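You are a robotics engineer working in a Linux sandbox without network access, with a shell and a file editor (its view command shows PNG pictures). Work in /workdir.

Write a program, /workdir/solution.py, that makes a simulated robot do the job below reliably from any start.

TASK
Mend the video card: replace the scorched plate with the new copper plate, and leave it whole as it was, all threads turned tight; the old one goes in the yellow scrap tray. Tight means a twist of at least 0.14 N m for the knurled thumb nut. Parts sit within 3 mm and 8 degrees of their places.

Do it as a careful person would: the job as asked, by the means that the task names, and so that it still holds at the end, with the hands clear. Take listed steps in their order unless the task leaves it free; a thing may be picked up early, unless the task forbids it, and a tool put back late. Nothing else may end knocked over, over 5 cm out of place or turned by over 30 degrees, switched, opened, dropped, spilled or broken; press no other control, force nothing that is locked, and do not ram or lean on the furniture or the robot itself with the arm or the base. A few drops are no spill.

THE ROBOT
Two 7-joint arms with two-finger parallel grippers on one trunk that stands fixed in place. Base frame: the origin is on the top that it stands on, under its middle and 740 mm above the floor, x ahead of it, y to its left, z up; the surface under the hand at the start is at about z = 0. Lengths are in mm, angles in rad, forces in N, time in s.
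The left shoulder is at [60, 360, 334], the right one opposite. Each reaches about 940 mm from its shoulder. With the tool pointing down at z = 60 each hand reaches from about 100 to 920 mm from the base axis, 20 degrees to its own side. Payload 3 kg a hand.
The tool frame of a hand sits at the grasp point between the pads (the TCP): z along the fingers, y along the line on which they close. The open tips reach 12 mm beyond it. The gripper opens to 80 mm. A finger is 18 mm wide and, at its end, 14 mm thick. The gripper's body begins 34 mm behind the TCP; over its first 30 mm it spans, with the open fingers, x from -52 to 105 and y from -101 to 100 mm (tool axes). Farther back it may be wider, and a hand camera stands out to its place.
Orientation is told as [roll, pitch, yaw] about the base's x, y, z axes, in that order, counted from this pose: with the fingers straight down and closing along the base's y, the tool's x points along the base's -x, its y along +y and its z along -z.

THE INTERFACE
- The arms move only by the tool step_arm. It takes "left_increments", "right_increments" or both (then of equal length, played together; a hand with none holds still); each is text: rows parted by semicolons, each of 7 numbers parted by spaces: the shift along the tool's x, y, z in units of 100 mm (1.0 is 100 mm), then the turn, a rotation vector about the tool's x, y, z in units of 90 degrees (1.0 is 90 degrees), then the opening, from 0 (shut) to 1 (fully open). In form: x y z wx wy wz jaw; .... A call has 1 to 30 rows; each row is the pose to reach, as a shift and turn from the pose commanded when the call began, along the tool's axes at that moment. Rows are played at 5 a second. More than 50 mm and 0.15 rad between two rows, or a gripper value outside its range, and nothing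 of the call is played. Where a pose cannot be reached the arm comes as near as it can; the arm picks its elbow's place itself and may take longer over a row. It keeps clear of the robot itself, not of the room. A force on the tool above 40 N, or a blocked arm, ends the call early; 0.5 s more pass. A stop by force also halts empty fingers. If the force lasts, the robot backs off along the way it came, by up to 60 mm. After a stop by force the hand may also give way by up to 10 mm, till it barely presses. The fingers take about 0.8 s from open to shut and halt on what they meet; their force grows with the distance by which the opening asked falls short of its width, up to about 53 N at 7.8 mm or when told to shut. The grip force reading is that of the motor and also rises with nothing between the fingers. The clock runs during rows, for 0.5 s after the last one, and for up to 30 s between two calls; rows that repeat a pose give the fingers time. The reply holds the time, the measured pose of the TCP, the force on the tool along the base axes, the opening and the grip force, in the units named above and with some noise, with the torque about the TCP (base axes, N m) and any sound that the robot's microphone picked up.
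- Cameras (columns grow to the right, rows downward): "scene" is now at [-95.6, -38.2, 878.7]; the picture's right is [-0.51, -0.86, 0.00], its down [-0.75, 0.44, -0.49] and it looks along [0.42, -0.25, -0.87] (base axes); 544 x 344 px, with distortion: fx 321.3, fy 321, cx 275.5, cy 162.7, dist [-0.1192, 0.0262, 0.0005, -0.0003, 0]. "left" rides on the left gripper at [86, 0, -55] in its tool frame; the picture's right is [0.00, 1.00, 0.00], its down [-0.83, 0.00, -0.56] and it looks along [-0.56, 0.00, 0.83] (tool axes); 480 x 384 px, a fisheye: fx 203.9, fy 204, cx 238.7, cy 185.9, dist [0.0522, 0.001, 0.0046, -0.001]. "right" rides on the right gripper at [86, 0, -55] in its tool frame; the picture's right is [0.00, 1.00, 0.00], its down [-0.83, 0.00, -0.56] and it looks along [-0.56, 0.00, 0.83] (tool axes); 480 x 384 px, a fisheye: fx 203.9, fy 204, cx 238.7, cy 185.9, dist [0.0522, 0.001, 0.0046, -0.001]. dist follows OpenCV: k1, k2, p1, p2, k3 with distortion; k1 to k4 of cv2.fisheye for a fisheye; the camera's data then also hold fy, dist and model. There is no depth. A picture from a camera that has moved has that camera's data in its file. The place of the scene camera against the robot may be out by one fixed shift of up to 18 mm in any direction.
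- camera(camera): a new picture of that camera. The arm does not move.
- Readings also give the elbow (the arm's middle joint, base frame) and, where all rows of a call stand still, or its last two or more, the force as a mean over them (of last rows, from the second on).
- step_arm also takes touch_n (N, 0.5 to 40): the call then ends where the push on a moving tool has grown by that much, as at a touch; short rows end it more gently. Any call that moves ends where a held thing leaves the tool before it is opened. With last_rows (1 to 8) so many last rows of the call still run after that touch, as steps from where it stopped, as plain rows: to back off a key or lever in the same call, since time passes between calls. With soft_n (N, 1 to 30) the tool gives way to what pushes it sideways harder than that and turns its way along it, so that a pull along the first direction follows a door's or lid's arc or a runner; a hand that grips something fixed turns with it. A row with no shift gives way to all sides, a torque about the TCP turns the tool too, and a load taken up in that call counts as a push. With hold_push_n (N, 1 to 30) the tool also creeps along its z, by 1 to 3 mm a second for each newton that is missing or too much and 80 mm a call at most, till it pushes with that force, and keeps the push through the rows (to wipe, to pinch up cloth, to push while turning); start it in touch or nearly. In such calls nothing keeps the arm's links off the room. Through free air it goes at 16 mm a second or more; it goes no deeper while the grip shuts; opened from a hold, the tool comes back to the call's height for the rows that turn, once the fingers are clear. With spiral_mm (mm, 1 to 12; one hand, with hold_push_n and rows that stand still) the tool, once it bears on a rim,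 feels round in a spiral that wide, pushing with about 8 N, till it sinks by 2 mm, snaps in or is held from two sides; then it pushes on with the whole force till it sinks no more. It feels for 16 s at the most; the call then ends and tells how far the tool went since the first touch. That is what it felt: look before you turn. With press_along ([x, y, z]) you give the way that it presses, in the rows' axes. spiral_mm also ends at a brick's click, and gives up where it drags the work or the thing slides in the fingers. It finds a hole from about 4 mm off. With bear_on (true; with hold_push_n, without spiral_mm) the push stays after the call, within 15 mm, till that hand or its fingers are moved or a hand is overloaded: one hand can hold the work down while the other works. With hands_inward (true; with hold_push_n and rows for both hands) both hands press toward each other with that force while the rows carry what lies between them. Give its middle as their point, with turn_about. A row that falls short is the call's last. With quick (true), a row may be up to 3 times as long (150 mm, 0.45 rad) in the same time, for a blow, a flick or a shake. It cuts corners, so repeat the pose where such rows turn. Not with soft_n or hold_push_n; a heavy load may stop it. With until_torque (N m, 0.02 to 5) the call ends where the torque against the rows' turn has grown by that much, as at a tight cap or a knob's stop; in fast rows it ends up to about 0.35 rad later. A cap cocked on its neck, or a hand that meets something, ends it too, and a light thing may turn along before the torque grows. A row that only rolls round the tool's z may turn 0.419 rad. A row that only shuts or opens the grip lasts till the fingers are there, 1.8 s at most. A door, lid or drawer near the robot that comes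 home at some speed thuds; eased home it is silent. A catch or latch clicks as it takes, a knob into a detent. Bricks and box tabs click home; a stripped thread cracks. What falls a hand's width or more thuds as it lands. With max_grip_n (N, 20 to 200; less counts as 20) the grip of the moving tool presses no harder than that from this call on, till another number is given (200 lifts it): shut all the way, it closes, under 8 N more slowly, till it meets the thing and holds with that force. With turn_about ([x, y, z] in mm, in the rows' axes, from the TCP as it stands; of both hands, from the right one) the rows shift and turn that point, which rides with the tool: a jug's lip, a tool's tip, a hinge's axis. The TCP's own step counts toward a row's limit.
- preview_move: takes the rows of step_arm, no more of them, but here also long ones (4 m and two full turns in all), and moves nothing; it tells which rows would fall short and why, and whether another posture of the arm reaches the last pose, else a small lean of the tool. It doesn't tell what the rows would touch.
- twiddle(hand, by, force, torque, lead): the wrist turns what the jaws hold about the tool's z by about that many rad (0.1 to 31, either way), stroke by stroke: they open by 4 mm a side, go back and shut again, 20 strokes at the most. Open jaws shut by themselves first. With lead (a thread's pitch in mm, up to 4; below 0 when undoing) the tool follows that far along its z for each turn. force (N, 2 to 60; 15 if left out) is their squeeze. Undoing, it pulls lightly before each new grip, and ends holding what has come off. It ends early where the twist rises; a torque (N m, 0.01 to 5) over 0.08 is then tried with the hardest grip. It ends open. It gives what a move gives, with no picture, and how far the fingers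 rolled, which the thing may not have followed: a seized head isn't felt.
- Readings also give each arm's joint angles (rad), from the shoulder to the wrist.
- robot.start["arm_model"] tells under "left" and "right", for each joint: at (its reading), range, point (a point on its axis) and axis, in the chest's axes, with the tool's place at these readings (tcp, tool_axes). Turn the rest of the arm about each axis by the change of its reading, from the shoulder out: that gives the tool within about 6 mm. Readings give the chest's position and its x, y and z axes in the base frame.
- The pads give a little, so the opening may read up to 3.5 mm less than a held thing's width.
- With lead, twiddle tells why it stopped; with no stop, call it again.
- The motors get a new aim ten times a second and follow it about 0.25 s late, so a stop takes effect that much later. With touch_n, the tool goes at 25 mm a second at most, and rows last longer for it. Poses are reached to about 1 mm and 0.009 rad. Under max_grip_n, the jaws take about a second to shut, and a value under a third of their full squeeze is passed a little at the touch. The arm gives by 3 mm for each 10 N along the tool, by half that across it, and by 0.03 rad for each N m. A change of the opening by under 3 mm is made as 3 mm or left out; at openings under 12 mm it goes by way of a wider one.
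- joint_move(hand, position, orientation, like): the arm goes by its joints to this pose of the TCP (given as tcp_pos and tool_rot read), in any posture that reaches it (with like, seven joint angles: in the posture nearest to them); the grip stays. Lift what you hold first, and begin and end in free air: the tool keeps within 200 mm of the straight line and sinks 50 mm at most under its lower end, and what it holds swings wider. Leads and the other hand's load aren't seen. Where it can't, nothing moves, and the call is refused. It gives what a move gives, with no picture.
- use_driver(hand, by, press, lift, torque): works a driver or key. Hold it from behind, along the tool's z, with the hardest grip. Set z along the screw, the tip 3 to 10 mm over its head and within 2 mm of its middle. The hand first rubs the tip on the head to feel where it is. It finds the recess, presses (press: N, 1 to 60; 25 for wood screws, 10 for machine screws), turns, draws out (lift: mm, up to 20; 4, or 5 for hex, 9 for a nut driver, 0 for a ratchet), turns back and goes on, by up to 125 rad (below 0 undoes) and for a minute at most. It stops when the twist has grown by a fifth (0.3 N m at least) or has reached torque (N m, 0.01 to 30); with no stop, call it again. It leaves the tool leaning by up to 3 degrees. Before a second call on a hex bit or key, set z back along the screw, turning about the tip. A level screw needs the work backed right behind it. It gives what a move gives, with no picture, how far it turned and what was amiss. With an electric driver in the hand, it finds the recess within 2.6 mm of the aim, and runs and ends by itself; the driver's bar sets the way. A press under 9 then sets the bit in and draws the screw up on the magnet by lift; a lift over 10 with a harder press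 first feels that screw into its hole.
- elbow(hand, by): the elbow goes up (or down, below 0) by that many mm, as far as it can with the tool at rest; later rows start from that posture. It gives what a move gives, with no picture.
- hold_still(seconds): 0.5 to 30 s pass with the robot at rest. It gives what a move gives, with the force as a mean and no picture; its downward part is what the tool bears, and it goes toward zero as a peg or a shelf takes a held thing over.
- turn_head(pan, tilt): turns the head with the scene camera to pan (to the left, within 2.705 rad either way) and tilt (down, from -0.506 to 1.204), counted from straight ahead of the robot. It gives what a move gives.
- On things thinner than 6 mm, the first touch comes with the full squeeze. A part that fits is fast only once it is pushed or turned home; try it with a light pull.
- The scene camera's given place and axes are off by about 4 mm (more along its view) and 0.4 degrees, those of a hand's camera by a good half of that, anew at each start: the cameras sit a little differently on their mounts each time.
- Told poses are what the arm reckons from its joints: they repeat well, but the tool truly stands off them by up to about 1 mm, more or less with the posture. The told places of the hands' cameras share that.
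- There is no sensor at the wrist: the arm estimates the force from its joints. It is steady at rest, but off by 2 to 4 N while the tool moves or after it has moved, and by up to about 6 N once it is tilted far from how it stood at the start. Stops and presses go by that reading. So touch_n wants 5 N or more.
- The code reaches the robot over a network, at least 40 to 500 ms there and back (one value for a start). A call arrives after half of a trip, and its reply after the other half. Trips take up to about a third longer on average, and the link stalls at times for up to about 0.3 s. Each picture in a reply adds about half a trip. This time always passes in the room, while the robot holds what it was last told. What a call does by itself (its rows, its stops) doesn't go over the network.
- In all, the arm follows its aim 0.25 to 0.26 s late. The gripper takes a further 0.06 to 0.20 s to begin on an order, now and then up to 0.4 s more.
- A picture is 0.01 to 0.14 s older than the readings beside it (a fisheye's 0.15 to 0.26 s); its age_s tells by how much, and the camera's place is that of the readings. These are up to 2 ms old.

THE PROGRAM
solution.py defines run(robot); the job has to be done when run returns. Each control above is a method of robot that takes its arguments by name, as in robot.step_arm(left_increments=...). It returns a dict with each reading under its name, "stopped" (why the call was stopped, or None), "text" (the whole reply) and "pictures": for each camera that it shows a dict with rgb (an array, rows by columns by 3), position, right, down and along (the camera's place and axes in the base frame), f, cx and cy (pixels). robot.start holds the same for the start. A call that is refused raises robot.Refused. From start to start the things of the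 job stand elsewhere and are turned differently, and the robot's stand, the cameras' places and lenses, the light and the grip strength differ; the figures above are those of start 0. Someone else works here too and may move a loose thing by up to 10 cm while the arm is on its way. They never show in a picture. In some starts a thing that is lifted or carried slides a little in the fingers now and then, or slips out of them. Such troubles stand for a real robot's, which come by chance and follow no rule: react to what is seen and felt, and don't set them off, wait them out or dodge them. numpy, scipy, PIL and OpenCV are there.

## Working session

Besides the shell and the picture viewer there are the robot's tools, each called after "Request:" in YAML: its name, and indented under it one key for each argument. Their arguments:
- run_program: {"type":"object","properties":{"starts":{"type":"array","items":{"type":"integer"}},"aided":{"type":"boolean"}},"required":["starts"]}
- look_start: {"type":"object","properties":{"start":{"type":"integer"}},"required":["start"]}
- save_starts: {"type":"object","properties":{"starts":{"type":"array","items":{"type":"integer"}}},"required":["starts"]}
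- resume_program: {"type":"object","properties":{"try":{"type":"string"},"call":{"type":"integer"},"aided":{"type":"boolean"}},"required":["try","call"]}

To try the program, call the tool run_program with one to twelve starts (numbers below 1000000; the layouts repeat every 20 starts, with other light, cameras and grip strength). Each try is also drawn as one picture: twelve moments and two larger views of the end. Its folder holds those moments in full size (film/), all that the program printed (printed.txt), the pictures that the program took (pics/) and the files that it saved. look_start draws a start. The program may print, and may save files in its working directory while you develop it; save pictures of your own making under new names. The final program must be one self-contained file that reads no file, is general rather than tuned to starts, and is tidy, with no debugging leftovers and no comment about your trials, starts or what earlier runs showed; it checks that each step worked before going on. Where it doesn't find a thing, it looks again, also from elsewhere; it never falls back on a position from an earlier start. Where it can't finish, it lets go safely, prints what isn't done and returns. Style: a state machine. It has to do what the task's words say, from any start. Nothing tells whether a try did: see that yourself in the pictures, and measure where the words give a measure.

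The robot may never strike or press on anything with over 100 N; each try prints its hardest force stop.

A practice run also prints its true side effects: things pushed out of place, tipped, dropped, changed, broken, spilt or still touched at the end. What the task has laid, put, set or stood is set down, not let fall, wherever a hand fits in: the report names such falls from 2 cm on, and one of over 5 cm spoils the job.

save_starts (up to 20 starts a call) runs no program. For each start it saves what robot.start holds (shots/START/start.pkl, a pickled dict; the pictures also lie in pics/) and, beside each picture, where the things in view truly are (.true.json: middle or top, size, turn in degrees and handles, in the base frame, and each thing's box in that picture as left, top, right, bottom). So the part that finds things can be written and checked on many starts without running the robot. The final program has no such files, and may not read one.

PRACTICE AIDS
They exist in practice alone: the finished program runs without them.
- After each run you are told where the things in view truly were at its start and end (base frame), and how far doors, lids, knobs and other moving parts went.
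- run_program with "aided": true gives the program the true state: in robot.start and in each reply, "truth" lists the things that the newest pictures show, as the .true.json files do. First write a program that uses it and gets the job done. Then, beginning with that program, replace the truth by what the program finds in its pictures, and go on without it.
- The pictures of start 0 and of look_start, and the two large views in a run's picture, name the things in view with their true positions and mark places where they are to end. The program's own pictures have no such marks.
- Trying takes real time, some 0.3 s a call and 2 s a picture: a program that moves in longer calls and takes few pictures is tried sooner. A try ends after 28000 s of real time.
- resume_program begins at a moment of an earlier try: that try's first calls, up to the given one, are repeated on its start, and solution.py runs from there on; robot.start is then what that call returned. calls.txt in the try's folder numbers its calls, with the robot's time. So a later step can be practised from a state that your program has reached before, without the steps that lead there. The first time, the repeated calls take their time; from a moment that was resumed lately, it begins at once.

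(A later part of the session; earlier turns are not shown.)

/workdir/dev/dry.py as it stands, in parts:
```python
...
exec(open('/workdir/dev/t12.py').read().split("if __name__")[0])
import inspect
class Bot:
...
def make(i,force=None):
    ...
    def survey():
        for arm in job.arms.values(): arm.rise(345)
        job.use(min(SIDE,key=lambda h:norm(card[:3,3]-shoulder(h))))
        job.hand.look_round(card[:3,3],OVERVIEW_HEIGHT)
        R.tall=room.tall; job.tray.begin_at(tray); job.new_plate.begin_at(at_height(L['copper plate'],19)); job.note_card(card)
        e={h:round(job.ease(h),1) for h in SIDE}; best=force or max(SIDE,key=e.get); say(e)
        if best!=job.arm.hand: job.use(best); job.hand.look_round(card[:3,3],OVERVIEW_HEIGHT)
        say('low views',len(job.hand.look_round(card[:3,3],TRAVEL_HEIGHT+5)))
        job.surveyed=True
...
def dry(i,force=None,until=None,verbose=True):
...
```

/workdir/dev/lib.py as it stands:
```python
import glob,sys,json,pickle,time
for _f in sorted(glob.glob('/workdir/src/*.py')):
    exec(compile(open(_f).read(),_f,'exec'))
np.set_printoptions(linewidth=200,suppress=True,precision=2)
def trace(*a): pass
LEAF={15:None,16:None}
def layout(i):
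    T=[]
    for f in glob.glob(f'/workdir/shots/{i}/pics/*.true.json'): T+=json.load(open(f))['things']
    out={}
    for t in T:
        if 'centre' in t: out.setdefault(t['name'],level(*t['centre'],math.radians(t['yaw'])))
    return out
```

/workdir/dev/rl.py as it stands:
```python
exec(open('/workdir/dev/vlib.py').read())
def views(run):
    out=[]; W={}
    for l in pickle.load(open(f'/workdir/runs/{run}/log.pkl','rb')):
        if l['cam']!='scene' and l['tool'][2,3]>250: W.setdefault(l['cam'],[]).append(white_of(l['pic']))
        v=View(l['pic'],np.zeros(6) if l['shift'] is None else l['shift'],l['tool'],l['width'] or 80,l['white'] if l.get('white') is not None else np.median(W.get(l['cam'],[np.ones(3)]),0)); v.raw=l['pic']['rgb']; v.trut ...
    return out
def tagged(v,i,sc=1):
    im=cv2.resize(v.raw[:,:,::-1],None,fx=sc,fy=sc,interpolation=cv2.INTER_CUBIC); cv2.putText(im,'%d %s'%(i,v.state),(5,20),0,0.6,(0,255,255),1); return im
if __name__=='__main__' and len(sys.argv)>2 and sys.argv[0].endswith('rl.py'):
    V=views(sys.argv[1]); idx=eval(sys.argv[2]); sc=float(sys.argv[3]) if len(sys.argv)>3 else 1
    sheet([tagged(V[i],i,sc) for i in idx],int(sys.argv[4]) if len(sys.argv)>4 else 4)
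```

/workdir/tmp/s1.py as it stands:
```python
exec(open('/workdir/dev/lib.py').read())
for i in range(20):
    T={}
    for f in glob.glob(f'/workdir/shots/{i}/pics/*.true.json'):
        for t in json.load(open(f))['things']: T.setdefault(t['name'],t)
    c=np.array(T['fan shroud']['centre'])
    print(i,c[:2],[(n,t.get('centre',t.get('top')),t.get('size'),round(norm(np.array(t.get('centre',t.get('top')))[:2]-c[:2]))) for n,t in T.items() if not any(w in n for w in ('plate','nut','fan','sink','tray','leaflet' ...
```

```bash
cd /workdir; sed -i '2s/.*/exec(open("\/workdir\/dev\/s1.py").read())/' dev/s2.py
export OMP_NUM_THREADS=1; (python3 dev/s2.py 031_start0 031_start1 031_start2 031_start3 031_start4 029_start59 > tmp/o1 2>&1 & python3 dev/s2.py 031_start5 031_start7 031_start8 031_start19 031_start12 031_start78 > tmp/o2 2>&1; wait); cat tmp/o1 tmp/o2
```

```text
031_start0 shroud [16] 1s [([238.0, -233.0, 57.0], -100.0, 4)] -> (188, array([ 238.7, -234.1,   57.6]), 'y80 t5 q1.00') (188, array([ 249.8, -169. ,   52. ]), 'y80 t5 q0.54')
031_start0 heat sink [22, 23, 24, 25] 44s [([314.0, -282.0, 17.0], -90.0, 16)] -> (188, array([ 314.4, -282.7,   17.6]), 'y90 t16 q0.95')
031_start1 shroud [33, 34, 35, 36] 1s [([322.0, -277.0, 15.0], -91.0, 0)] -> (188, array([ 322.1, -278.2,   14.5]), 'y89 t0 q0.90')
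031_start2 scorched plate [22, 23] 2s [([294.0, -290.0, 10.0], -80.0, 18)] -> (40, array([ 295.3, -291.1,   10.7]), 'y10 t19 q1.00')
031_start2 second nut [46, 47, 48, 49] 27s [([277.0, -101.0, 12.0], -8.0, 0)] -> (20, array([ 277.2, -102.7,   12. ]), 'y-0 t0 q0.99')
031_start3 shroud [13, 14, 15, 16] 1s [([246.0, -280.0, 38.0], -90.0, 0)] -> (188, array([ 246.2, -281.8,   37.5]), 'y-90 t0 q0.94') (188, array([ 246. , -236.5,   37.8]), 'y90 t0 q0.53')
031_start3 scorched plate [24] 1s [([245.0, -280.0, 17.0], -90.0, 0)] -> (40, array([ 245.1, -280.9,   17. ]), 'y0 t0 q1.00')
031_start3 copper plate [35, 36] 6s [([267.0, -348.0, 32.0], -92.0, 90)] -> (40, array([ 263.6, -350.7,   21.8]), 'y12 t33 q0.47')
031_start4 heat sink [20, 21, 22, 23] 32s [([258.0, 194.0, 30.0], -135.0, 0)] -> (188, array([257.6, 194.3,  30. ]), 'y-135 t0 q0.85')
029_start59 first nut [11, 12, 13, 14] 35s [([257.0, -163.0, 9.0], 70.0, 90)] -> (30, array([ 258.2, -164.9,    9.2]), 'y-20 t0 q0.91')
031_start5 first nut [11, 12, 13, 14] 29s [([256.0, -40.0, 9.0], 29.0, 90)] -> (30, array([253.7, -37.5,   9.3]), 'y120 t0 q0.82')
031_start5 heat sink [23, 24, 25, 26] 31s [([311.0, 17.0, 10.0], -89.0, 0)] -> (188, array([309.6,  17.3,  10. ]), 'y91 t0 q0.92')
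031_start5 heat sink [38] 4s [([360.0, -4.0, 10.0], -90.0, 0)] -> (188, array([359.1,  -4.9,  10. ]), 'y90 t0 q0.92')
031_start7 first nut [11, 12, 13, 14] 33s [([252.0, -53.0, 12.0], 8.0, 0)] -> (20, array([252.6, -53.1,  12. ]), 'y-0 t0 q1.00')
031_start7 heat sink [35] 7s [([346.0, 55.0, 10.0], -90.0, 0)] -> (188, array([345.4,  54.6,  10. ]), 'y90 t0 q0.84')
031_start7 shroud [42, 43, 44, 45] 1s [([263.0, 200.0, 15.0], -68.0, 0)] -> (188, array([263.1, 199.8,  14.5]), 'y112 t0 q0.98')
031_start7 second nut [67, 68, 69, 70] 30s [([113.0, 38.0, 9.0], -102.0, 90)] ->
031_start8 second nut [14, 15, 16, 17] 27s [([99.0, 148.0, 12.0], -29.0, 0)] -> (20, array([ 99.7, 148.2,  12. ]), 'y-0 t0 q1.00')
031_start8 heat sink [34, 35, 36, 37] 39s [([275.0, 61.0, 10.0], -91.0, 0)] -> (188, array([275.4,  61.4,  10. ]), 'y89 t0 q0.94')
031_start19 first nut [11, 12, 13, 14] 36s [([195.0, -116.0, 68.0], 0.0, 0)] -> (20, array([ 195. , -114.8,   68.4]), 'y0 t0 q1.00')
031_start19 heat sink [36, 37, 38, 39] 20s [([330.0, -31.0, 10.0], -90.0, 0)] -> (188, array([329.6, -29.2,  10. ]), 'y90 t0 q0.93')
031_start12 shroud [17, 18, 19, 20] 1s [] ->
031_start78 shroud [36] 0s [([200.0, -43.0, 15.0], 0.0, 0)] -> (188, array([197.8, -41.9,  14.5]), 'y-0 t0 q0.98') (188, array([131. , -41.5,  14.7]), 'y-0 t0 q0.56')
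031_start78 first nut [47, 48, 49, 50] 29s [([340.0, -516.0, 12.0], 31.0, 0)] -> (20, array([ 338.4, -515. ,   12. ]), 'y-0 t0 q0.95')
```

```bash
cd /workdir; sed -i "s/job.new_plate.begin_at(at_height(L\['copper plate'\],19)); job.note_card(card)/job.new_plate.begin_at(shifted(at_height(L['copper plate'],19),*eval(os.environ.get('PL','0,0')))); job.note_card(card)/; s/^import inspect/import inspect,os/" dev/dry.py
export OMP_NUM_THREADS=1; (PL=0,3 python3 dev/k1.py 6l,6r new_plate > tmp/o1 2>&1;  PL=0,3 python3 dev/dry.py 6 v >> tmp/o1 2>&1 & python3 dev/dry.py 15 v > tmp/o2 2>&1; wait); cat tmp/o1 tmp/o2 | cut -c1-200
```

```text
Still running in the background as job /tmp/bash_jobs.1000/936ea4ceec8b (pid 13705).
```

```bash
cd /workdir; cat tmp/o1 tmp/o2 | cut -c1-200
```

```text
6 left new_plate [ 77. 216.  19.] yaw -127 r 138
    (14, 4.5, 0, 0.5) 90 hand:col1 -7
    (17, 4.5, 0, 0.58) 0 hand:col1 -8
    (17, 4.5, 0, 0.58) 90 hand:col1 -4
    (19, 4.5, 0, 0.65) 0 hand:col1 -4
    (19, 4.5, 0, 0.65) 90 hand:col1 -0
    (21, 4.5, 0, 0.72) 0 stand 1 hand col1 -1 at 4/6 [ 77. 216.  55.]
    (21, 4.5, 0, 0.72) 90 stand 3 OK col1/L7 2 at 4/6 [ 77. 216.  55.] [-0.43 
    (18, 3, -8, -0.3) 180 hand:foot1 -2
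    (18, 3, -8, -0.3) 270 hand:col1 -6
    (20, 3, 8, 0.45) 90 hand:col1 -6
    (22, 3, 8, 0.58) 0 hand:col1 -3
    (22, 3, 8, 0.58) 90 stand 0 OK col1/L7 0 at 5/6 [ 83. 211.  31.] [-0.35 
    (24, 3, 12, 0.52) 0 hand:col1 -4
    (24, 3, 12, 0.52) 90 hand:col1 -1
    (25, 3, 12, 0.62) 0 stand 2 start mast/L5 -26 (-26)
    (25, 3, 12, 0.62) 90 stand 4 OK col1/L7 4 at 4/6 [ 87. 209.  56.] [-0.23 
6 right new_plate [ 77. 216.  19.] yaw -127 r 570
    (14, 4.5, 0, 0.5) 90 hand:col1 -7
    (17, 4.5, 0, 0.58) 0 hand:col1 -8
    (17, 4.5, 0, 0.58) 90 hand:col1 -4
    (19, 4.5, 0, 0.65) 0 hand:col1 -4
    (19, 4.5, 0, 0.65) 90 hand:col1 -0
    (21, 4.5, 0, 0.72) 0 stand 1 hand col1 -2 at 2/5 [ 77. 216.  82.]
    (21, 4.5, 0, 0.72) 90 stand 3 OK col1/L7 2 at 2/5 [ 77. 216.  82.] [-2.69 
    (18, 3, -8, -0.3) 180 hand:foot1 -2
    (18, 3, -8, -0.3) 270 hand:col1 -6
    (20, 3, 8, 0.45) 90 hand:col1 -6
    (22, 3, 8, 0.58) 0 hand:col1 -3
    (22, 3, 8, 0.58) 90 stand 0 OK col1/L7 0 at 4/5 [ 83. 211.  31.] [0.72 0
    (24, 3, 12, 0.52) 0 hand:col1 -4
    (24, 3, 12, 0.52) 90 hand:col1 -1
    (25, 3, 12, 0.62) 0 stand 2 OK col1/L7 2 at 4/5 [ 70. 206.  31.] [ 0.58 
    (25, 3, 12, 0.62) 90 stand 4 OK col1/L7 4 at 4/5 [ 87. 209.  31.] [0.64 0
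6 left SURVEY F+ hops 15 slack 11 1s {'right': -3.3, 'left': -2.7} low views 4 
6 left UNDO_NUT0 F+ hops 1 slack 9 10s stroke -3.9 tilt 0.00 
6 left PARK_NUT0 F+ hops 0 slack 9 7s [-285. -120. -120.]
6 left UNDO_NUT1 F+ hops 3 slack 9 12s stroke -3.9 tilt 0.00 
6 left PARK_NUT1 F+ hops 0 slack 9 1s [-240. -300. -120.]
6 left PARK_COOLER F+ hops 5 slack -8 4s [-210.   30.   60.]
6 left PARK_COOLER F+ hops 3 slack 9 4s [-240. -195.   30.]
6 left SCRAP_OLD_PLATE F- hops 10 slack 9 4s 
6 left FIT_NEW_PLATE n hops 8 slack -1 1s 
6 left SEAT_COOLER n hops 3 slack 9 4s 
6 left SEAT_COOLER n hops 3 slack 8 2s 
6 left SET_NUT1 F+ hops 4 slack 10 8s 
6 left TIGHTEN_NUT1 F+ hops 1 slack 12 8s stroke 3.9 tilt 0.00 
6 left SET_NUT0 F+ hops 3 slack 8 9s 
6 left TIGHTEN_NUT0 F+ hops 1 slack 17 7s stroke 3.9 tilt 0.00 
6 left INSPECT F+ hops 10 slack 5 1s 
15 right SURVEY F- hops 24 slack 1 10s {'right': -3.8, 'left': -4.7} low views 3 
15 right UNDO_NUT0 F- hops 4 slack 9 3s stroke -0.8 tilt 0.25 
15 right PARK_NUT0 F- hops 0 slack 9 12s [  75. -105.   30.]
15 right UNDO_NUT1 F- hops 3 slack -2 42s stroke -1.6 tilt 0.00 
15 right PARK_NUT1 F- hops 0 slack 1 2s [-270.   30.   90.]
15 right PARK_COOLER F- hops 4 slack 2 27s [-180.  105.    0.]
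15 right PARK_COOLER F- hops 5 slack 3 8s [ 240. -240.    0.]
15 right SCRAP_OLD_PLATE n hops 12 slack 11 12s HIGH 
15 right FIT_NEW_PLATE F- hops 5 slack 2 8s 
15 right SEAT_COOLER F- hops 12 slack 6 6s HIGH 
15 right SEAT_COOLER F- hops 11 slack 2 43s HIGH 
15 right SET_NUT1 F- hops 5 slack 6 7s 
15 right TIGHTEN_NUT1 F+ hops 14 slack 12 91s stroke 0.8 tilt 0.00 
15 right SET_NUT0 first nut TROUBLE the arm found no way HIGH 232s
```

```bash
kill -- -$(cat /tmp/bash_jobs.1000/936ea4ceec8b/pid) 2>/dev/null; ps aux | grep -c "dry.py"; cd /workdir; wc -l src/*; cat src/10_geometry.py src/20_kinematics.py
```

```text
1
   112 src/10_geometry.py
   157 src/20_kinematics.py
   290 src/30_planner.py
   186 src/40_arm.py
   257 src/50_vision.py
   255 src/55_things.py
   337 src/60_handling.py
   492 src/70_job.py
  2086 total
"""Mends a video card: swaps the scorched plate under its cooler for the new copper plate.

Lengths are in mm, angles in rad, forces in N. A pose is a 4 x 4 matrix in the base frame.
"""
import contextlib
import copy
import dataclasses
import enum
import itertools
import math

import cv2
import numpy as np
from scipy.sparse.csgraph import dijkstra
from scipy.spatial.transform import Rotation

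# ----------------------------------------------------------------------------- geometry

FINGERS_DOWN = np.diag([-1.0, 1.0, -1.0, 1.0])
inv = np.linalg.inv
norm = np.linalg.norm


def wrap(angle, period=2 * math.pi):
    return (angle + period / 2) % period - period / 2


def pose(position=(0, 0, 0), turn=(0, 0, 0)):
    matrix = np.eye(4)
    matrix[:3, :3] = Rotation.from_rotvec(np.asarray(turn, float)).as_matrix()
    matrix[:3, 3] = position
    return matrix


def level(x, y, z=0.0, yaw=0.0):
    return pose((x, y, z), (0, 0, yaw))


def shifted(matrix, x=0.0, y=0.0, z=0.0):
    return level(x, y, z) @ matrix


def at_height(matrix, z):
    return shifted(matrix, z=z - matrix[2, 3])


def yaw_of(matrix):
    return math.atan2(matrix[1, 0], matrix[0, 0])


def tilt_of(matrix):
    return math.acos(min(1.0, abs(matrix[2, 2])))


def turn_of(matrix):
    return Rotation.from_matrix(matrix[:3, :3]).as_rotvec()


def carry(matrix, points):
    """Points given in the frame of a pose, in the frame that the pose is given in."""
    return np.asarray(points, float) @ matrix[:3, :3].T + matrix[:3, 3]


def carry_each(matrices, points):
    return np.array([carry(matrix, points) for matrix in matrices])


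def gap(a, b):
    """Distance and angle between two poses."""
    between = inv(a) @ b
    return norm(between[:3, 3]), norm(turn_of(between))


def blend(a, b, share):
    between = inv(a) @ b
    return a @ pose(between[:3, 3] * share, turn_of(between) * share)


def densify(path, step, turn_step):
    """The poses after the first along a path, no more than a step apart."""
    poses = []
    for a, b in zip(path, path[1:]):
        distance, angle = gap(a, b)
        count = max(1, math.ceil(distance / step - 1e-6), math.ceil(angle / turn_step - 1e-6))
        poses += [blend(a, b, i / count) for i in range(1, count + 1)]
    return poses


def grid(xs, ys, z=0.0):
    return np.stack(np.broadcast_arrays(*np.meshgrid(xs, ys), z), -1)


class Box:
    """A solid block, given by the pose of the middle of its top and its size.

    Its pieces (x, y, z, length, width, height), smaller blocks in its frame, give its shape more closely.
    """

    def __init__(self, top, size, pieces=None):
        self.half = np.array(size, float) / 2
        self.to_box = inv(top @ level(0, 0, -self.half[2]))
        self.top = top[2, 3] + np.abs(top[2, :2]) @ self.half[:2]
        self.pieces = [self] if pieces is None else [Box(top @ level(*piece[:3]), piece[3:]) for piece in pieces]

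    def distance(self, points):
        beyond = np.abs(carry(self.to_box, points)) - self.half
        return norm(np.maximum(beyond, 0), axis=-1) + np.minimum(beyond.max(-1), 0)

    def ground_distance(self, points):
        return norm(np.maximum(np.abs(carry(self.to_box, points)[..., :2]) - self.half[:2], 0), axis=-1)


# ----------------------------------------------------------------------------- the robot's shape

SIDE = {'right': 1.0, 'left': -1.0}
JOINT_OFFSETS = [(0, 0, 0), (0, 0, -1), (0, 316, 1), (82.5, 0, 1), (-82.5, 384, -1), (0, 0, 1), (88, 0, 1)]
JOINT_SIGNS = np.array([1, 1, 1, -1, 1, -1, 1])
TOOL_LENGTH = 207.0
JOINT_LOW = np.array([-2.862, -1.728, -2.862, 0.105, -2.862, -0.576, -3.648])
JOINT_HIGH = np.array([2.862, 1.728, 2.862, 3.037, 2.862, 3.124, 2.077])

# Balls (x, y, z, radius) that cover each link in its own frame; the last frame is the tool's.
LINK_BALLS = [
    [(0, -80, 0, 58), (0, -30, 0, 60), (0, -10, -60, 58), (0, 0, -120, 58), (0, 0, -170, 58)],
    [(0, 0, 30, 60), (0, 0, 80, 58), (0, -60, 15, 58), (0, -120, 0, 58), (0, -170, 0, 58)],
    [(0, 0, -60, 55), (0, 0, -100, 58), (40, 25, -35, 55), (82, 60, 0, 55), (82, 20, 0, 55)],
    [(0, 0, 20, 55), (0, 0, 60, 55), (-40, 35, 25, 55), (-82, 95, 0, 58), (-82, 60, 0, 55)],
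    [(0, 0, -220, 58), (0, 45, -180, 48), (0, 75, -135, 35), (0, 85, -95, 35), (0, 90, -55, 38),
     (0, 55, 0, 50), (0, 80, 0, 50)],
    [(0, 0, 0, 50), (0, 0, -15, 48), (45, 15, 0, 50), (88, 35, 0, 48), (88, -10, 0, 48)],
    [],
    [(0, 0, -130, 46), (-7, 0, -82, 48), (87, 0, -63, 22), (70, 0, -90, 18), (45, 0, -115, 22)]
    + [(0, y, -48, 14) for y in (-88, 88)] + [(0, y, z, 31) for y in (-72, -36, 0, 36, 72) for z in (-82, -65)],
]
# Points on a finger, from the middle of its pad.
FINGER = np.array([(x, y, z) for x in np.linspace(-9, 9, 5) for y, z in
                   ((0, -8), (0, 12), (5, 12), (10, 12), (14.5, 12), (14.5, -6), (21, -14), (27, -22), (27, -34))])
BALL_LINK = np.array([link for link, balls in enumerate(LINK_BALLS) for _ in balls])
BALL_CENTRE = np.array([ball[:3] for balls in LINK_BALLS for ball in balls], float)
BALL_RADIUS = np.array([ball[3] for balls in LINK_BALLS for ball in balls], float)


def other(hand):
    return 'left' if hand == 'right' else 'right'


def shoulder(hand):
    return np.array([60.0, -360.0 * SIDE[hand], 334.0])


def about_z(angle):
    cos, sin = np.cos(angle), np.sin(angle)
    matrix = np.zeros(np.shape(angle) + (3, 3))
    matrix[..., 0, 0], matrix[..., 0, 1], matrix[..., 1, 0], matrix[..., 1, 1] = cos, -sin, sin, cos
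    matrix[..., 2, 2] = 1
    return matrix


def about_x(quarters):
    return np.array([[1.0, 0, 0], [0, 1 - abs(quarters), -quarters], [0, quarters, 1 - abs(quarters)]])


def mirrored(hand, matrix):
    """The left arm is the right one's mirror image: turns a pose of the one into that of the other."""
    mirror = np.diag([1.0, SIDE[hand], 1.0, 1.0])
    return mirror @ matrix @ mirror


def link_frames(joints):
    """Origins and axes of the right arm's seven links and its tool, for any array of postures."""
    angles = np.asarray(joints, float) * JOINT_SIGNS + [0, 0, 0, 0, 0, math.pi, math.pi]
    origin = np.broadcast_to(shoulder('right'), angles.shape[:-1] + (3,))
    rotation = np.eye(3)
    origins, rotations = [], []
    for index, (across, along, quarters) in enumerate(JOINT_OFFSETS):
        origin = origin + rotation @ np.array([across, -along * quarters, 0.0])
        rotation = rotation @ about_x(quarters) @ about_z(angles[..., index])
        origins.append(origin)
        rotations.append(rotation)
    origins.append(origin + rotation[..., 2] * TOOL_LENGTH)
    return np.stack(origins, -2), np.stack(rotations + [rotation], -3)


def tool_pose(hand, joints):
    origins, rotations = link_frames(joints)
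    matrix = level(*origins[-1])
    matrix[:3, :3] = rotations[-1]
    return mirrored(hand, matrix)


def arm_shape(hand, joints, load=np.zeros((1, 3))):
    """The centres of an arm's balls, and the places of points in its tool's frame."""
    origins, rotations = link_frames(joints)
    side = (1, SIDE[hand], 1)
    balls = origins[..., BALL_LINK, :] + (rotations[..., BALL_LINK, :, :] * BALL_CENTRE[:, None, :]).sum(-1)
    points = origins[..., -1:, :] + (load * side) @ np.swapaxes(rotations[..., -1, :, :], -1, -2)
    return balls * side, points * side


def postures_at(hand, tool, wrist_step=0.04):
    """The arm's postures that give a tool pose, swept over the last joint's range."""
    tool = mirrored(hand, tool)
    q7 = np.arange(JOINT_LOW[6], JOINT_HIGH[6], wrist_step)
    wrist = tool[:3, :3] @ about_z(-q7 - math.pi) @ about_x(-1)
    wrist_point = tool[:3, 3] - tool[:3, 2] * TOOL_LENGTH - 88 * wrist[..., 0]
    back = np.einsum('nij,ni->nj', wrist, shoulder('right') - wrist_point)
    upper, fore = math.hypot(316, 82.5), math.hypot(384, 82.5)
    cosine = (upper ** 2 + fore ** 2 - (back * back).sum(-1)) / (2 * upper * fore)
    q4 = math.pi + math.atan2(82.5, 316) + math.atan2(82.5, 384) - np.arccos(np.clip(cosine, -1, 1))
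    across = 82.5 - 82.5 * np.cos(q4) + 316 * np.sin(q4)
    along = -384 - 316 * np.cos(q4) - 82.5 * np.sin(q4)
    sine = back[:, 2] / across
    exists = (np.abs(cosine) < 1) & (np.abs(sine) < 1)
    first = np.arcsin(np.clip(sine, -1, 1))
    found = []
    for q5 in (first, wrap(math.pi - first)):
        q6 = np.arctan2(along, across * np.cos(q5)) - np.arctan2(back[:, 1], back[:, 0])
        rest = wrist @ about_z(-q6) @ about_x(-1) @ about_z(-q5) @ about_x(1) @ about_z(q4) @ about_x(-1)
        q2 = np.arccos(np.clip(rest[:, 2, 2], -1, 1))
        for sign in (1, -1):
            q1 = np.arctan2(sign * rest[:, 1, 2], sign * rest[:, 0, 2])
            q3 = np.arctan2(sign * rest[:, 2, 1], -sign * rest[:, 2, 0])
            bend = wrap(math.pi - q6 - 1.27) + 1.27
            found.append(np.stack([q1, sign * q2, q3, q4, q5, bend, q7], -1)[exists])
    found = np.concatenate(found)
    return found[((found > JOINT_LOW) & (found < JOINT_HIGH)).all(-1)]


def jacobian_of(origins, rotations):
    """What each joint does to the tool, in m and rad."""
    axes = rotations[..., :7, :, 2] * JOINT_SIGNS[:, None]
    return np.concatenate([np.cross(axes, origins[..., -1:, :] - origins[..., :7, :]) / 1000, axes], -1)


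def least_motion(jacobian, error):
    square = np.swapaxes(jacobian, 1, 2) @ jacobian + 1e-5 * np.eye(6)
    return (jacobian @ np.linalg.solve(square, error[..., None]))[..., 0]


def follow(hand, postures, tools):
    """How postures go on along close tool poses with the least joint motion; nan where they can't."""
    joints = np.array(postures, float)
    course = np.full((len(joints), len(tools), 7), np.nan)
    alive = np.arange(len(joints))
    for index, tool in enumerate(mirrored(hand, np.array(tools))):
        moving = alive
        for _ in range(12):
            now = joints[moving]
            origins, rotations = link_frames(now)
            twist = tool[:3, :3] @ np.swapaxes(rotations[:, -1], 1, 2)
            turn = (twist[:, [2, 0, 1], [1, 2, 0]] - twist[:, [1, 2, 0], [2, 0, 1]]) / 2
            error = np.concatenate([(tool[:3, 3] - origins[:, -1]) / 1000, turn], -1)
            jacobian = jacobian_of(origins, rotations)
            step = least_motion(jacobian, error)
            stuck = ((now <= JOINT_LOW) & (step < 0)) | ((now >= JOINT_HIGH) & (step > 0))
            if stuck.any():
                step = least_motion(jacobian * ~stuck[..., None], error)
            size = np.abs(step).max(-1)
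            joints[moving] = np.clip(now + step / np.maximum(size / 0.2, 1)[:, None], JOINT_LOW, JOINT_HIGH)
            moving = moving[(size > 0.05) | (norm(error, axis=-1) > 0.02)]
            if not len(moving):
                break
        alive = np.setdiff1d(alive, moving)
        if not len(alive):
            break
        course[alive, index] = joints[alive]
    return course
```

```bash
cd /workdir; cat src/30_planner.py
```

```text
# ----------------------------------------------------------------------------- keeping clear

COLUMNS = np.array([(66.0, -354.0), (66.0, 354.0)])
COLUMN_KEEP_OUT = 98.5
MAST_BAR = Box(level(-16, 0, 104), (178, 54, 18))
BASE_FEET = [Box(level(-30, y, 80), (130, 150, 80)) for y in (-360, 360)]
NEAR_BALLS, FAR_BALLS, MOVING_BALLS, HAND_BALLS = BALL_LINK <= 2, BALL_LINK >= 4, BALL_LINK >= 2, BALL_LINK == 7
SELF_PAIRS = (BALL_LINK[NEAR_BALLS, None] < 2) | (BALL_LINK[FAR_BALLS] > 4)
SELF_GAPS = BALL_RADIUS[NEAR_BALLS, None] + BALL_RADIUS[FAR_BALLS] + np.choose(BALL_LINK[FAR_BALLS] - 4, (24, 11, 0, 19))
UNSEEN_HEIGHT = 285.0
WORK_RADIUS = 550.0
TRAVEL_HEIGHT = 115.0
TRAVEL_TILT = 0.68
AMPLE_SLACK = 16.0
ROUTE_MARGINS = (15, 10, 4)
WRIST_ROOM = 206.0
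COLUMN_ROOM = 235.0
JOINT_WEIGHTS = np.array([1, 1, 1, 1, 0.7, 0.7, 0.25])


def cheapest_first(options):
    return sorted(options, key=lambda option: option[0])


def distances(a, b):
    square = (a * a).sum(-1)[..., :, None] + (b * b).sum(-1)[..., None, :] - 2 * a @ np.swapaxes(b, -1, -2)
    return np.sqrt(np.maximum(square, 0))


def mast_distance(points):
    x, y, z = np.moveaxis(points, -1, 0)
    radius = np.hypot(x, y)
    foot = np.hypot(np.maximum(radius - 50, 0), np.maximum(z - 48, 0))
    neck = np.hypot(np.maximum(radius - 40, 0), np.maximum(z - 120, 0))
    pole = np.hypot(x + 0.22 * np.maximum(z - 100, 0), y) - 28
    return np.minimum(np.minimum(foot, neck), np.minimum(pole, MAST_BAR.distance(points)))


def leaned(tool, towards, angle):
    """A tool's pose turned about its grasp point so that its back moves towards a level direction."""
    axis = np.cross((0, 0, 1), towards)
    return pose(tool[:3, 3], max(angle, 0.0) * axis / max(norm(axis), 1e-9)) @ level(*-tool[:3, 3]) @ tool


def raised(hand, tool, rise):
    """A tool's pose lifted, and righted if it lies very flat.

    It first keeps to the plane of its pads. Near the arm's own column it moves out once it is clear,
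    and leans to give the wrist room.
    """
    tool = shifted(tool, *-tool[:2, 1] * tool[2, 1] / (1.01 - tool[2, 1] ** 2) * np.clip(rise, 0, 35))
    away = (tool[:3, 3] - shoulder(hand)) * (1, 1, 0)
    top = shifted(tool, *away[:2] / norm(away) * np.clip(min(rise - 35, COLUMN_ROOM - norm(away)), 0, None), rise)
    top = leaned(top, top[:3, 2], (tilt_of(top) - TRAVEL_TILT) * np.clip(rise / 35, 0, 1))
    out = (carry(top, (0, 0, -TOOL_LENGTH)) - shoulder(hand)) * (1, 1, 0)
    return leaned(top, out, min(min(rise, top[2, 3] - 70) / 100, (WRIST_ROOM - norm(out)) / TOOL_LENGTH))


def way_up(hand, tool):
    """Poses from a tool's up to the height of travel."""
    rise = max(TRAVEL_HEIGHT - tool[2, 3], 35)
    return [raised(hand, tool, rise * share) for share in (0, 0.3, 0.62, 1)]


def unsteadiness(hand, postures, tools):
    """The cost of coming near a singular posture low over the table: there the force readings run wild."""
    low = [tool[2, 3] < TRAVEL_HEIGHT - 20 for tool in tools]
    if not any(low):
        return 0.0
    jacobians = jacobian_of(*link_frames(follow(hand, postures, tools)[:, low]))
    return 500 * np.maximum(0.055 - np.linalg.svd(jacobians, compute_uv=False)[..., -1].min(-1), 0)


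@dataclasses.dataclass
class Load:
    """What a hand carries: its points in the tool's frame, the tool's pose while it is level, and how far it may lean."""

    points: np.ndarray
    upright: np.ndarray
    lean: float


NO_LOAD = Load(np.zeros((0, 3)), FINGERS_DOWN, 0.75)


class Room:
    """What the arms keep clear of: the robot itself, the table and the things seen on it.

    Away from the place of work, and everywhere until that has been seen, they stay high.
    """

    def __init__(self):
        self.work = None
        self.tall = []
        self.low = {}
        self.joints = {}
        self.load = NO_LOAD
        self.passed = {hand: np.zeros((0, 7)) for hand in SIDE}

    @contextlib.contextmanager
    def carrying(self, kind, grip):
        self.load = Load(carry(inv(grip), kind.body), pose(turn=turn_of(grip)), kind.lean)
        try:
            yield
        finally:
            self.load = NO_LOAD

    def tall_slack(self, balls, radius):
        """By how many mm balls are clear of the robot's fixed parts and the tall things, beyond the margins."""
        parts = [mast_distance(balls) - 7]
        parts += [np.maximum(norm(balls[..., :2] - column, axis=-1) - COLUMN_KEEP_OUT, balls[..., 2] - 190)
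                  for column in COLUMNS]
        parts += [foot.distance(balls) - 20 for foot in BASE_FEET]
        parts += [solid.distance(balls) - 8 for solid in self.tall]
        return (np.minimum.reduce(parts) - radius).min(-1)

    def fixed_slack(self, balls, radius):
        """The same for all that doesn't move."""
        underside = balls[..., 2] - radius
        seen = -1000.0 if self.work is None else WORK_RADIUS - norm(balls[..., :2] - self.work, axis=-1) - radius
        parts = [np.maximum(underside - UNSEEN_HEIGHT, seen), 4 * (underside - 12)]
        parts += [5 * (solid.distance(balls) - radius) for solid in self.low.values()]
        return np.minimum(np.minimum.reduce(parts).min(-1), self.tall_slack(balls, radius))

    def pieces(self, but=None):
        return [piece for name, solid in self.low.items() if name != but for piece in solid.pieces]

    def finger_room(self, hand, tool, opening, but):
        """By how many mm the open fingers miss the table and all things but one as they come down to a pose."""
        finger = FINGER + (0, opening / 2, 0)
        points = carry_each([raised(hand, tool, rise) for rise in (1, 10, 20)], np.vstack([finger, finger * (1, -1, 1)]))
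        return min(points[..., 2].min(), *(piece.distance(points).min() for piece in self.pieces(but)))

    def hand_slack(self, tools):
        return self.fixed_slack(carry_each(tools, BALL_CENTRE[HAND_BALLS]), BALL_RADIUS[HAND_BALLS])

    def slack(self, hand, joints, travelling=False):
        """By how many mm postures are clear of everything, beyond the margins."""
        joints = np.asarray(joints, float)
        load = self.load
        balls, held = arm_shape(hand, np.nan_to_num(joints), np.vstack([load.upright[2, :3], (0, 0, 0), load.points]))
        moving, radius = balls[..., MOVING_BALLS, :], BALL_RADIUS[MOVING_BALLS]
        own = distances(balls[..., NEAR_BALLS, :], balls[..., FAR_BALLS, :]) - SELF_GAPS
        partner = arm_shape(other(hand), self.joints[other(hand)])[0]
        ends = np.sort(200 * np.minimum(joints - JOINT_LOW, JOINT_HIGH - joints) - 8, -1)
        parts = [
            ends[..., 0] if travelling else np.maximum(ends[..., 0], np.minimum(ends[..., 1] - 10, 9)),
            100 * (joints[..., 3] - 0.5),
            own[..., SELF_PAIRS].min(-1),
            ((distances(moving, partner) - BALL_RADIUS).min(-1) - radius - 25).min(-1),
            self.fixed_slack(moving, radius),
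        ]
        if travelling:
            up, tcp = held[..., 0, 2] - held[..., 1, 2], held[..., 1, :]
            parts += [self.fixed_slack(held[..., 1:, :], np.r_[20.0, np.zeros(len(load.points))])]
            parts += [3 * (tcp[..., 2] - TRAVEL_HEIGHT + 12), 200 * (load.lean - np.arccos(np.clip(up, -1, 1)))]
            parts += [solid.distance(tcp) - 55 for solid in self.tall]
        return np.where(np.isnan(joints).any(-1), -1000.0, np.minimum.reduce(parts))

    def slack_along(self, hand, postures, tools):
        return self.slack(hand, follow(hand, postures, tools)).min(-1)

    def starts_for(self, hand, tools, most=24):
        """Postures at the first of close tool poses that can follow the rest, with their least slack."""
        postures = postures_at(hand, tools[0])
        postures = postures[np.abs(postures[:, 2]) < 2.3]
        slack = self.slack(hand, postures, travelling=True)
        postures, slack = postures[slack > 0], slack[slack > 0]
        keep = np.unique(np.linspace(0, len(postures) - 1, min(most, len(postures))).astype(int))
        postures, slack = postures[keep], slack[keep]
        if len(postures) and len(tools) > 1:
            slack = np.minimum(slack, self.slack_along(hand, postures, tools[1:]))
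        return postures[slack > 0], slack[slack > 0]

    def plans(self, hand, options, wanted, from_here=False):
        """The best of the (cost, path, detail) options, which come cheapest first, as (posture, path, detail)."""
        joints, found, merits, effort = self.joints[hand], [], [], 0
        least = -4.0 if from_here else 0.0
        for cost, path, detail in options:
            better = sum(merit > AMPLE_SLACK - cost - 3 for merit in merits)
            if better >= wanted or effort > (25 if better else 60 if found else 120):
                break
            tools = densify(path, 30, 0.3)
            if self.hand_slack(tools or path).min() <= least:
                continue
            effort += 1
            if from_here:
                postures, slack = joints[None], self.slack_along(hand, [joints], tools)
            else:
                postures, slack = self.starts_for(hand, path[:1] + tools)
            if len(slack) and slack.max() > least:
                merit = np.minimum(slack, AMPLE_SLACK) + 0.02 * np.minimum(slack, 60) - cost
                merit -= unsteadiness(hand, postures, tools)
                merits.append(merit.max())
                effort_to_get_there = 1.5 * np.abs(postures - joints) @ JOINT_WEIGHTS
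                found += [(loss, (posture, path, detail)) for loss, posture in zip(effort_to_get_there - merit, postures)]
        return [plan for _, plan in cheapest_first(found)]

    def can_stand(self, hand, tool):
        return self.hand_slack([tool])[0] > 0 and (self.slack(hand, postures_at(hand, tool, 0.08)) > 0).any()

    def can_reach(self, hand, path):
        """Whether the arm can follow a path that begins at the height of travel."""
        return self.hand_slack(path).min() > 0 and len(self.starts_for(hand, path[:1] + densify(path, 30, 0.3))[0]) > 0

    def free_ones(self, hand, postures, margin):
        return postures[self.slack(hand, postures, travelling=True) > margin + 1]

    def free_between(self, hand, a, b, margin):
        span = np.abs(b - a).max()
        share = np.linspace(0, 1, 3 + int(span / 0.04))
        slack = self.slack(hand, a + share[:, None] * (b - a), travelling=True)
        near_ends = np.minimum(min(slack[0] - 2, 0) + 40 * span * share,
                               min(slack[-1] - 2, 0) + 40 * span * (1 - share))
        return (slack >= np.minimum(near_ends, margin)).all()

    def waypoints(self, hand, start, goal, seed):
        """Free postures round two ends and between them, the more and the farther out the higher the seed."""
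        chance = np.random.default_rng(seed)
        ends = [tool_pose(hand, start), tool_pose(hand, goal)]
        ways = [(0, 0, 1)] + [(math.cos(yaw), math.sin(yaw), 0.3) for yaw in np.arange(8) * math.pi / 4 + seed]
        groups = [(3, follow(hand, [end], [shifted(tool, *30 * i * np.array(way)) for i in range(1, 9)])[0, 1::2])
                  for end, tool in zip((start, goal), ends) for way in ways]
        for end in (start, goal):
            groups += [(12, end + chance.normal(0, spread, (150, 7))) for spread in (0.1, 0.25)]
        between, load = [], self.load
        for share in chance.random(80 + 80 * seed):
            position = ends[0][:3, 3] + share * (ends[1] - ends[0])[:3, 3] + chance.normal(0, 140 + 40 * seed, 3)
            position[2] = max(position[2] if load is NO_LOAD or seed else 0, TRAVEL_HEIGHT + 50 * chance.random())
            lean = chance.normal(0, (load.lean / 3, load.lean / 3, 0))
            between.append(postures_at(hand, pose(position, lean) @ level(0, 0, 0, 7 * chance.random()) @ load.upright, 0.1))
        between = chance.permutation(np.concatenate(between))[:1200 + 1200 * seed]
        if tilt_of(load.upright) < load.lean / 4:
            between[:, 6] = start[6] + chance.uniform(-0.2, 1.2, len(between)) * (goal - start)[6]
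            between[:, 6] += chance.normal(0, 0.4 + 0.3 * seed, len(between))
        groups.append((220 + 120 * seed, between))
        return np.concatenate([self.free_ones(hand, group, ROUTE_MARGINS[seed])[:count] for count, group in groups])

    def remember(self, hand, postures):
        """Keeps the postures of a route as waypoints, so that a narrow way is found again."""
        for posture in postures:
            if not (np.abs(self.passed[hand] - posture).max(-1) < 0.03).any():
                self.passed[hand] = np.vstack([self.passed[hand], posture])

    def route(self, hand, start, goal, seed=0):
        """Postures that lead from one to another by straight joint moves, or None."""
        margin = ROUTE_MARGINS[seed]
        if seed == 0 and self.free_between(hand, start, goal, margin):
            self.remember(hand, (start, goal))
            return [goal]
        passed = self.free_ones(hand, self.passed[hand], margin - 6)
        nodes = np.vstack([start, goal, passed, self.waypoints(hand, start, goal, seed)])
        length = norm((nodes[:, None] - nodes) * JOINT_WEIGHTS, axis=-1)
        cost = length + 0.3 * length ** 2 + 0.3
        cost[0, 1] = 0
        free = set()
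        for _ in range(600):
            before = dijkstra(cost, indices=0, return_predecessors=True)[1]
            if before[1] < 0:
                return None
            chain = [1]
            while chain[0] != 0:
                chain.insert(0, before[chain[0]])
            edges = [edge for edge in zip(chain, chain[1:]) if edge not in free]
            for i, j in edges:
                if self.free_between(hand, nodes[i], nodes[j], margin):
                    free.add((i, j))
                else:
                    cost[i, j] = cost[j, i] = 0
            if free.issuperset(edges):
                self.remember(hand, nodes[chain])
                return list(nodes[chain[1:]])
        return None

    def height_under(self, points, margin):
        """The top of the highest low thing near each point."""
        tops = [np.where(solid.ground_distance(points) < margin, solid.top, 0.0) for solid in self.low.values()]
        return np.maximum.reduce(tops + [np.zeros(points.shape[:-1])])

    def skim(self, path, underside):
        """A path's poses, each set as low as lets points of the tool's frame pass over the things on the table."""
        tools = path[:1] + densify(path, 20, 0.2)
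        points = carry_each(tools, underside)
        lifts = (np.maximum(self.height_under(points, 30) + 11, 38) - points[..., 2]).max(-1)
        heights = np.array([tool[2, 3] for tool in tools]) + lifts
        steps = np.arange(len(tools))
        heights = (heights - 15 * np.abs(steps[:, None] - steps)).max(-1)
        return [at_height(tool, z) for tool, z in zip(tools, heights)]
```

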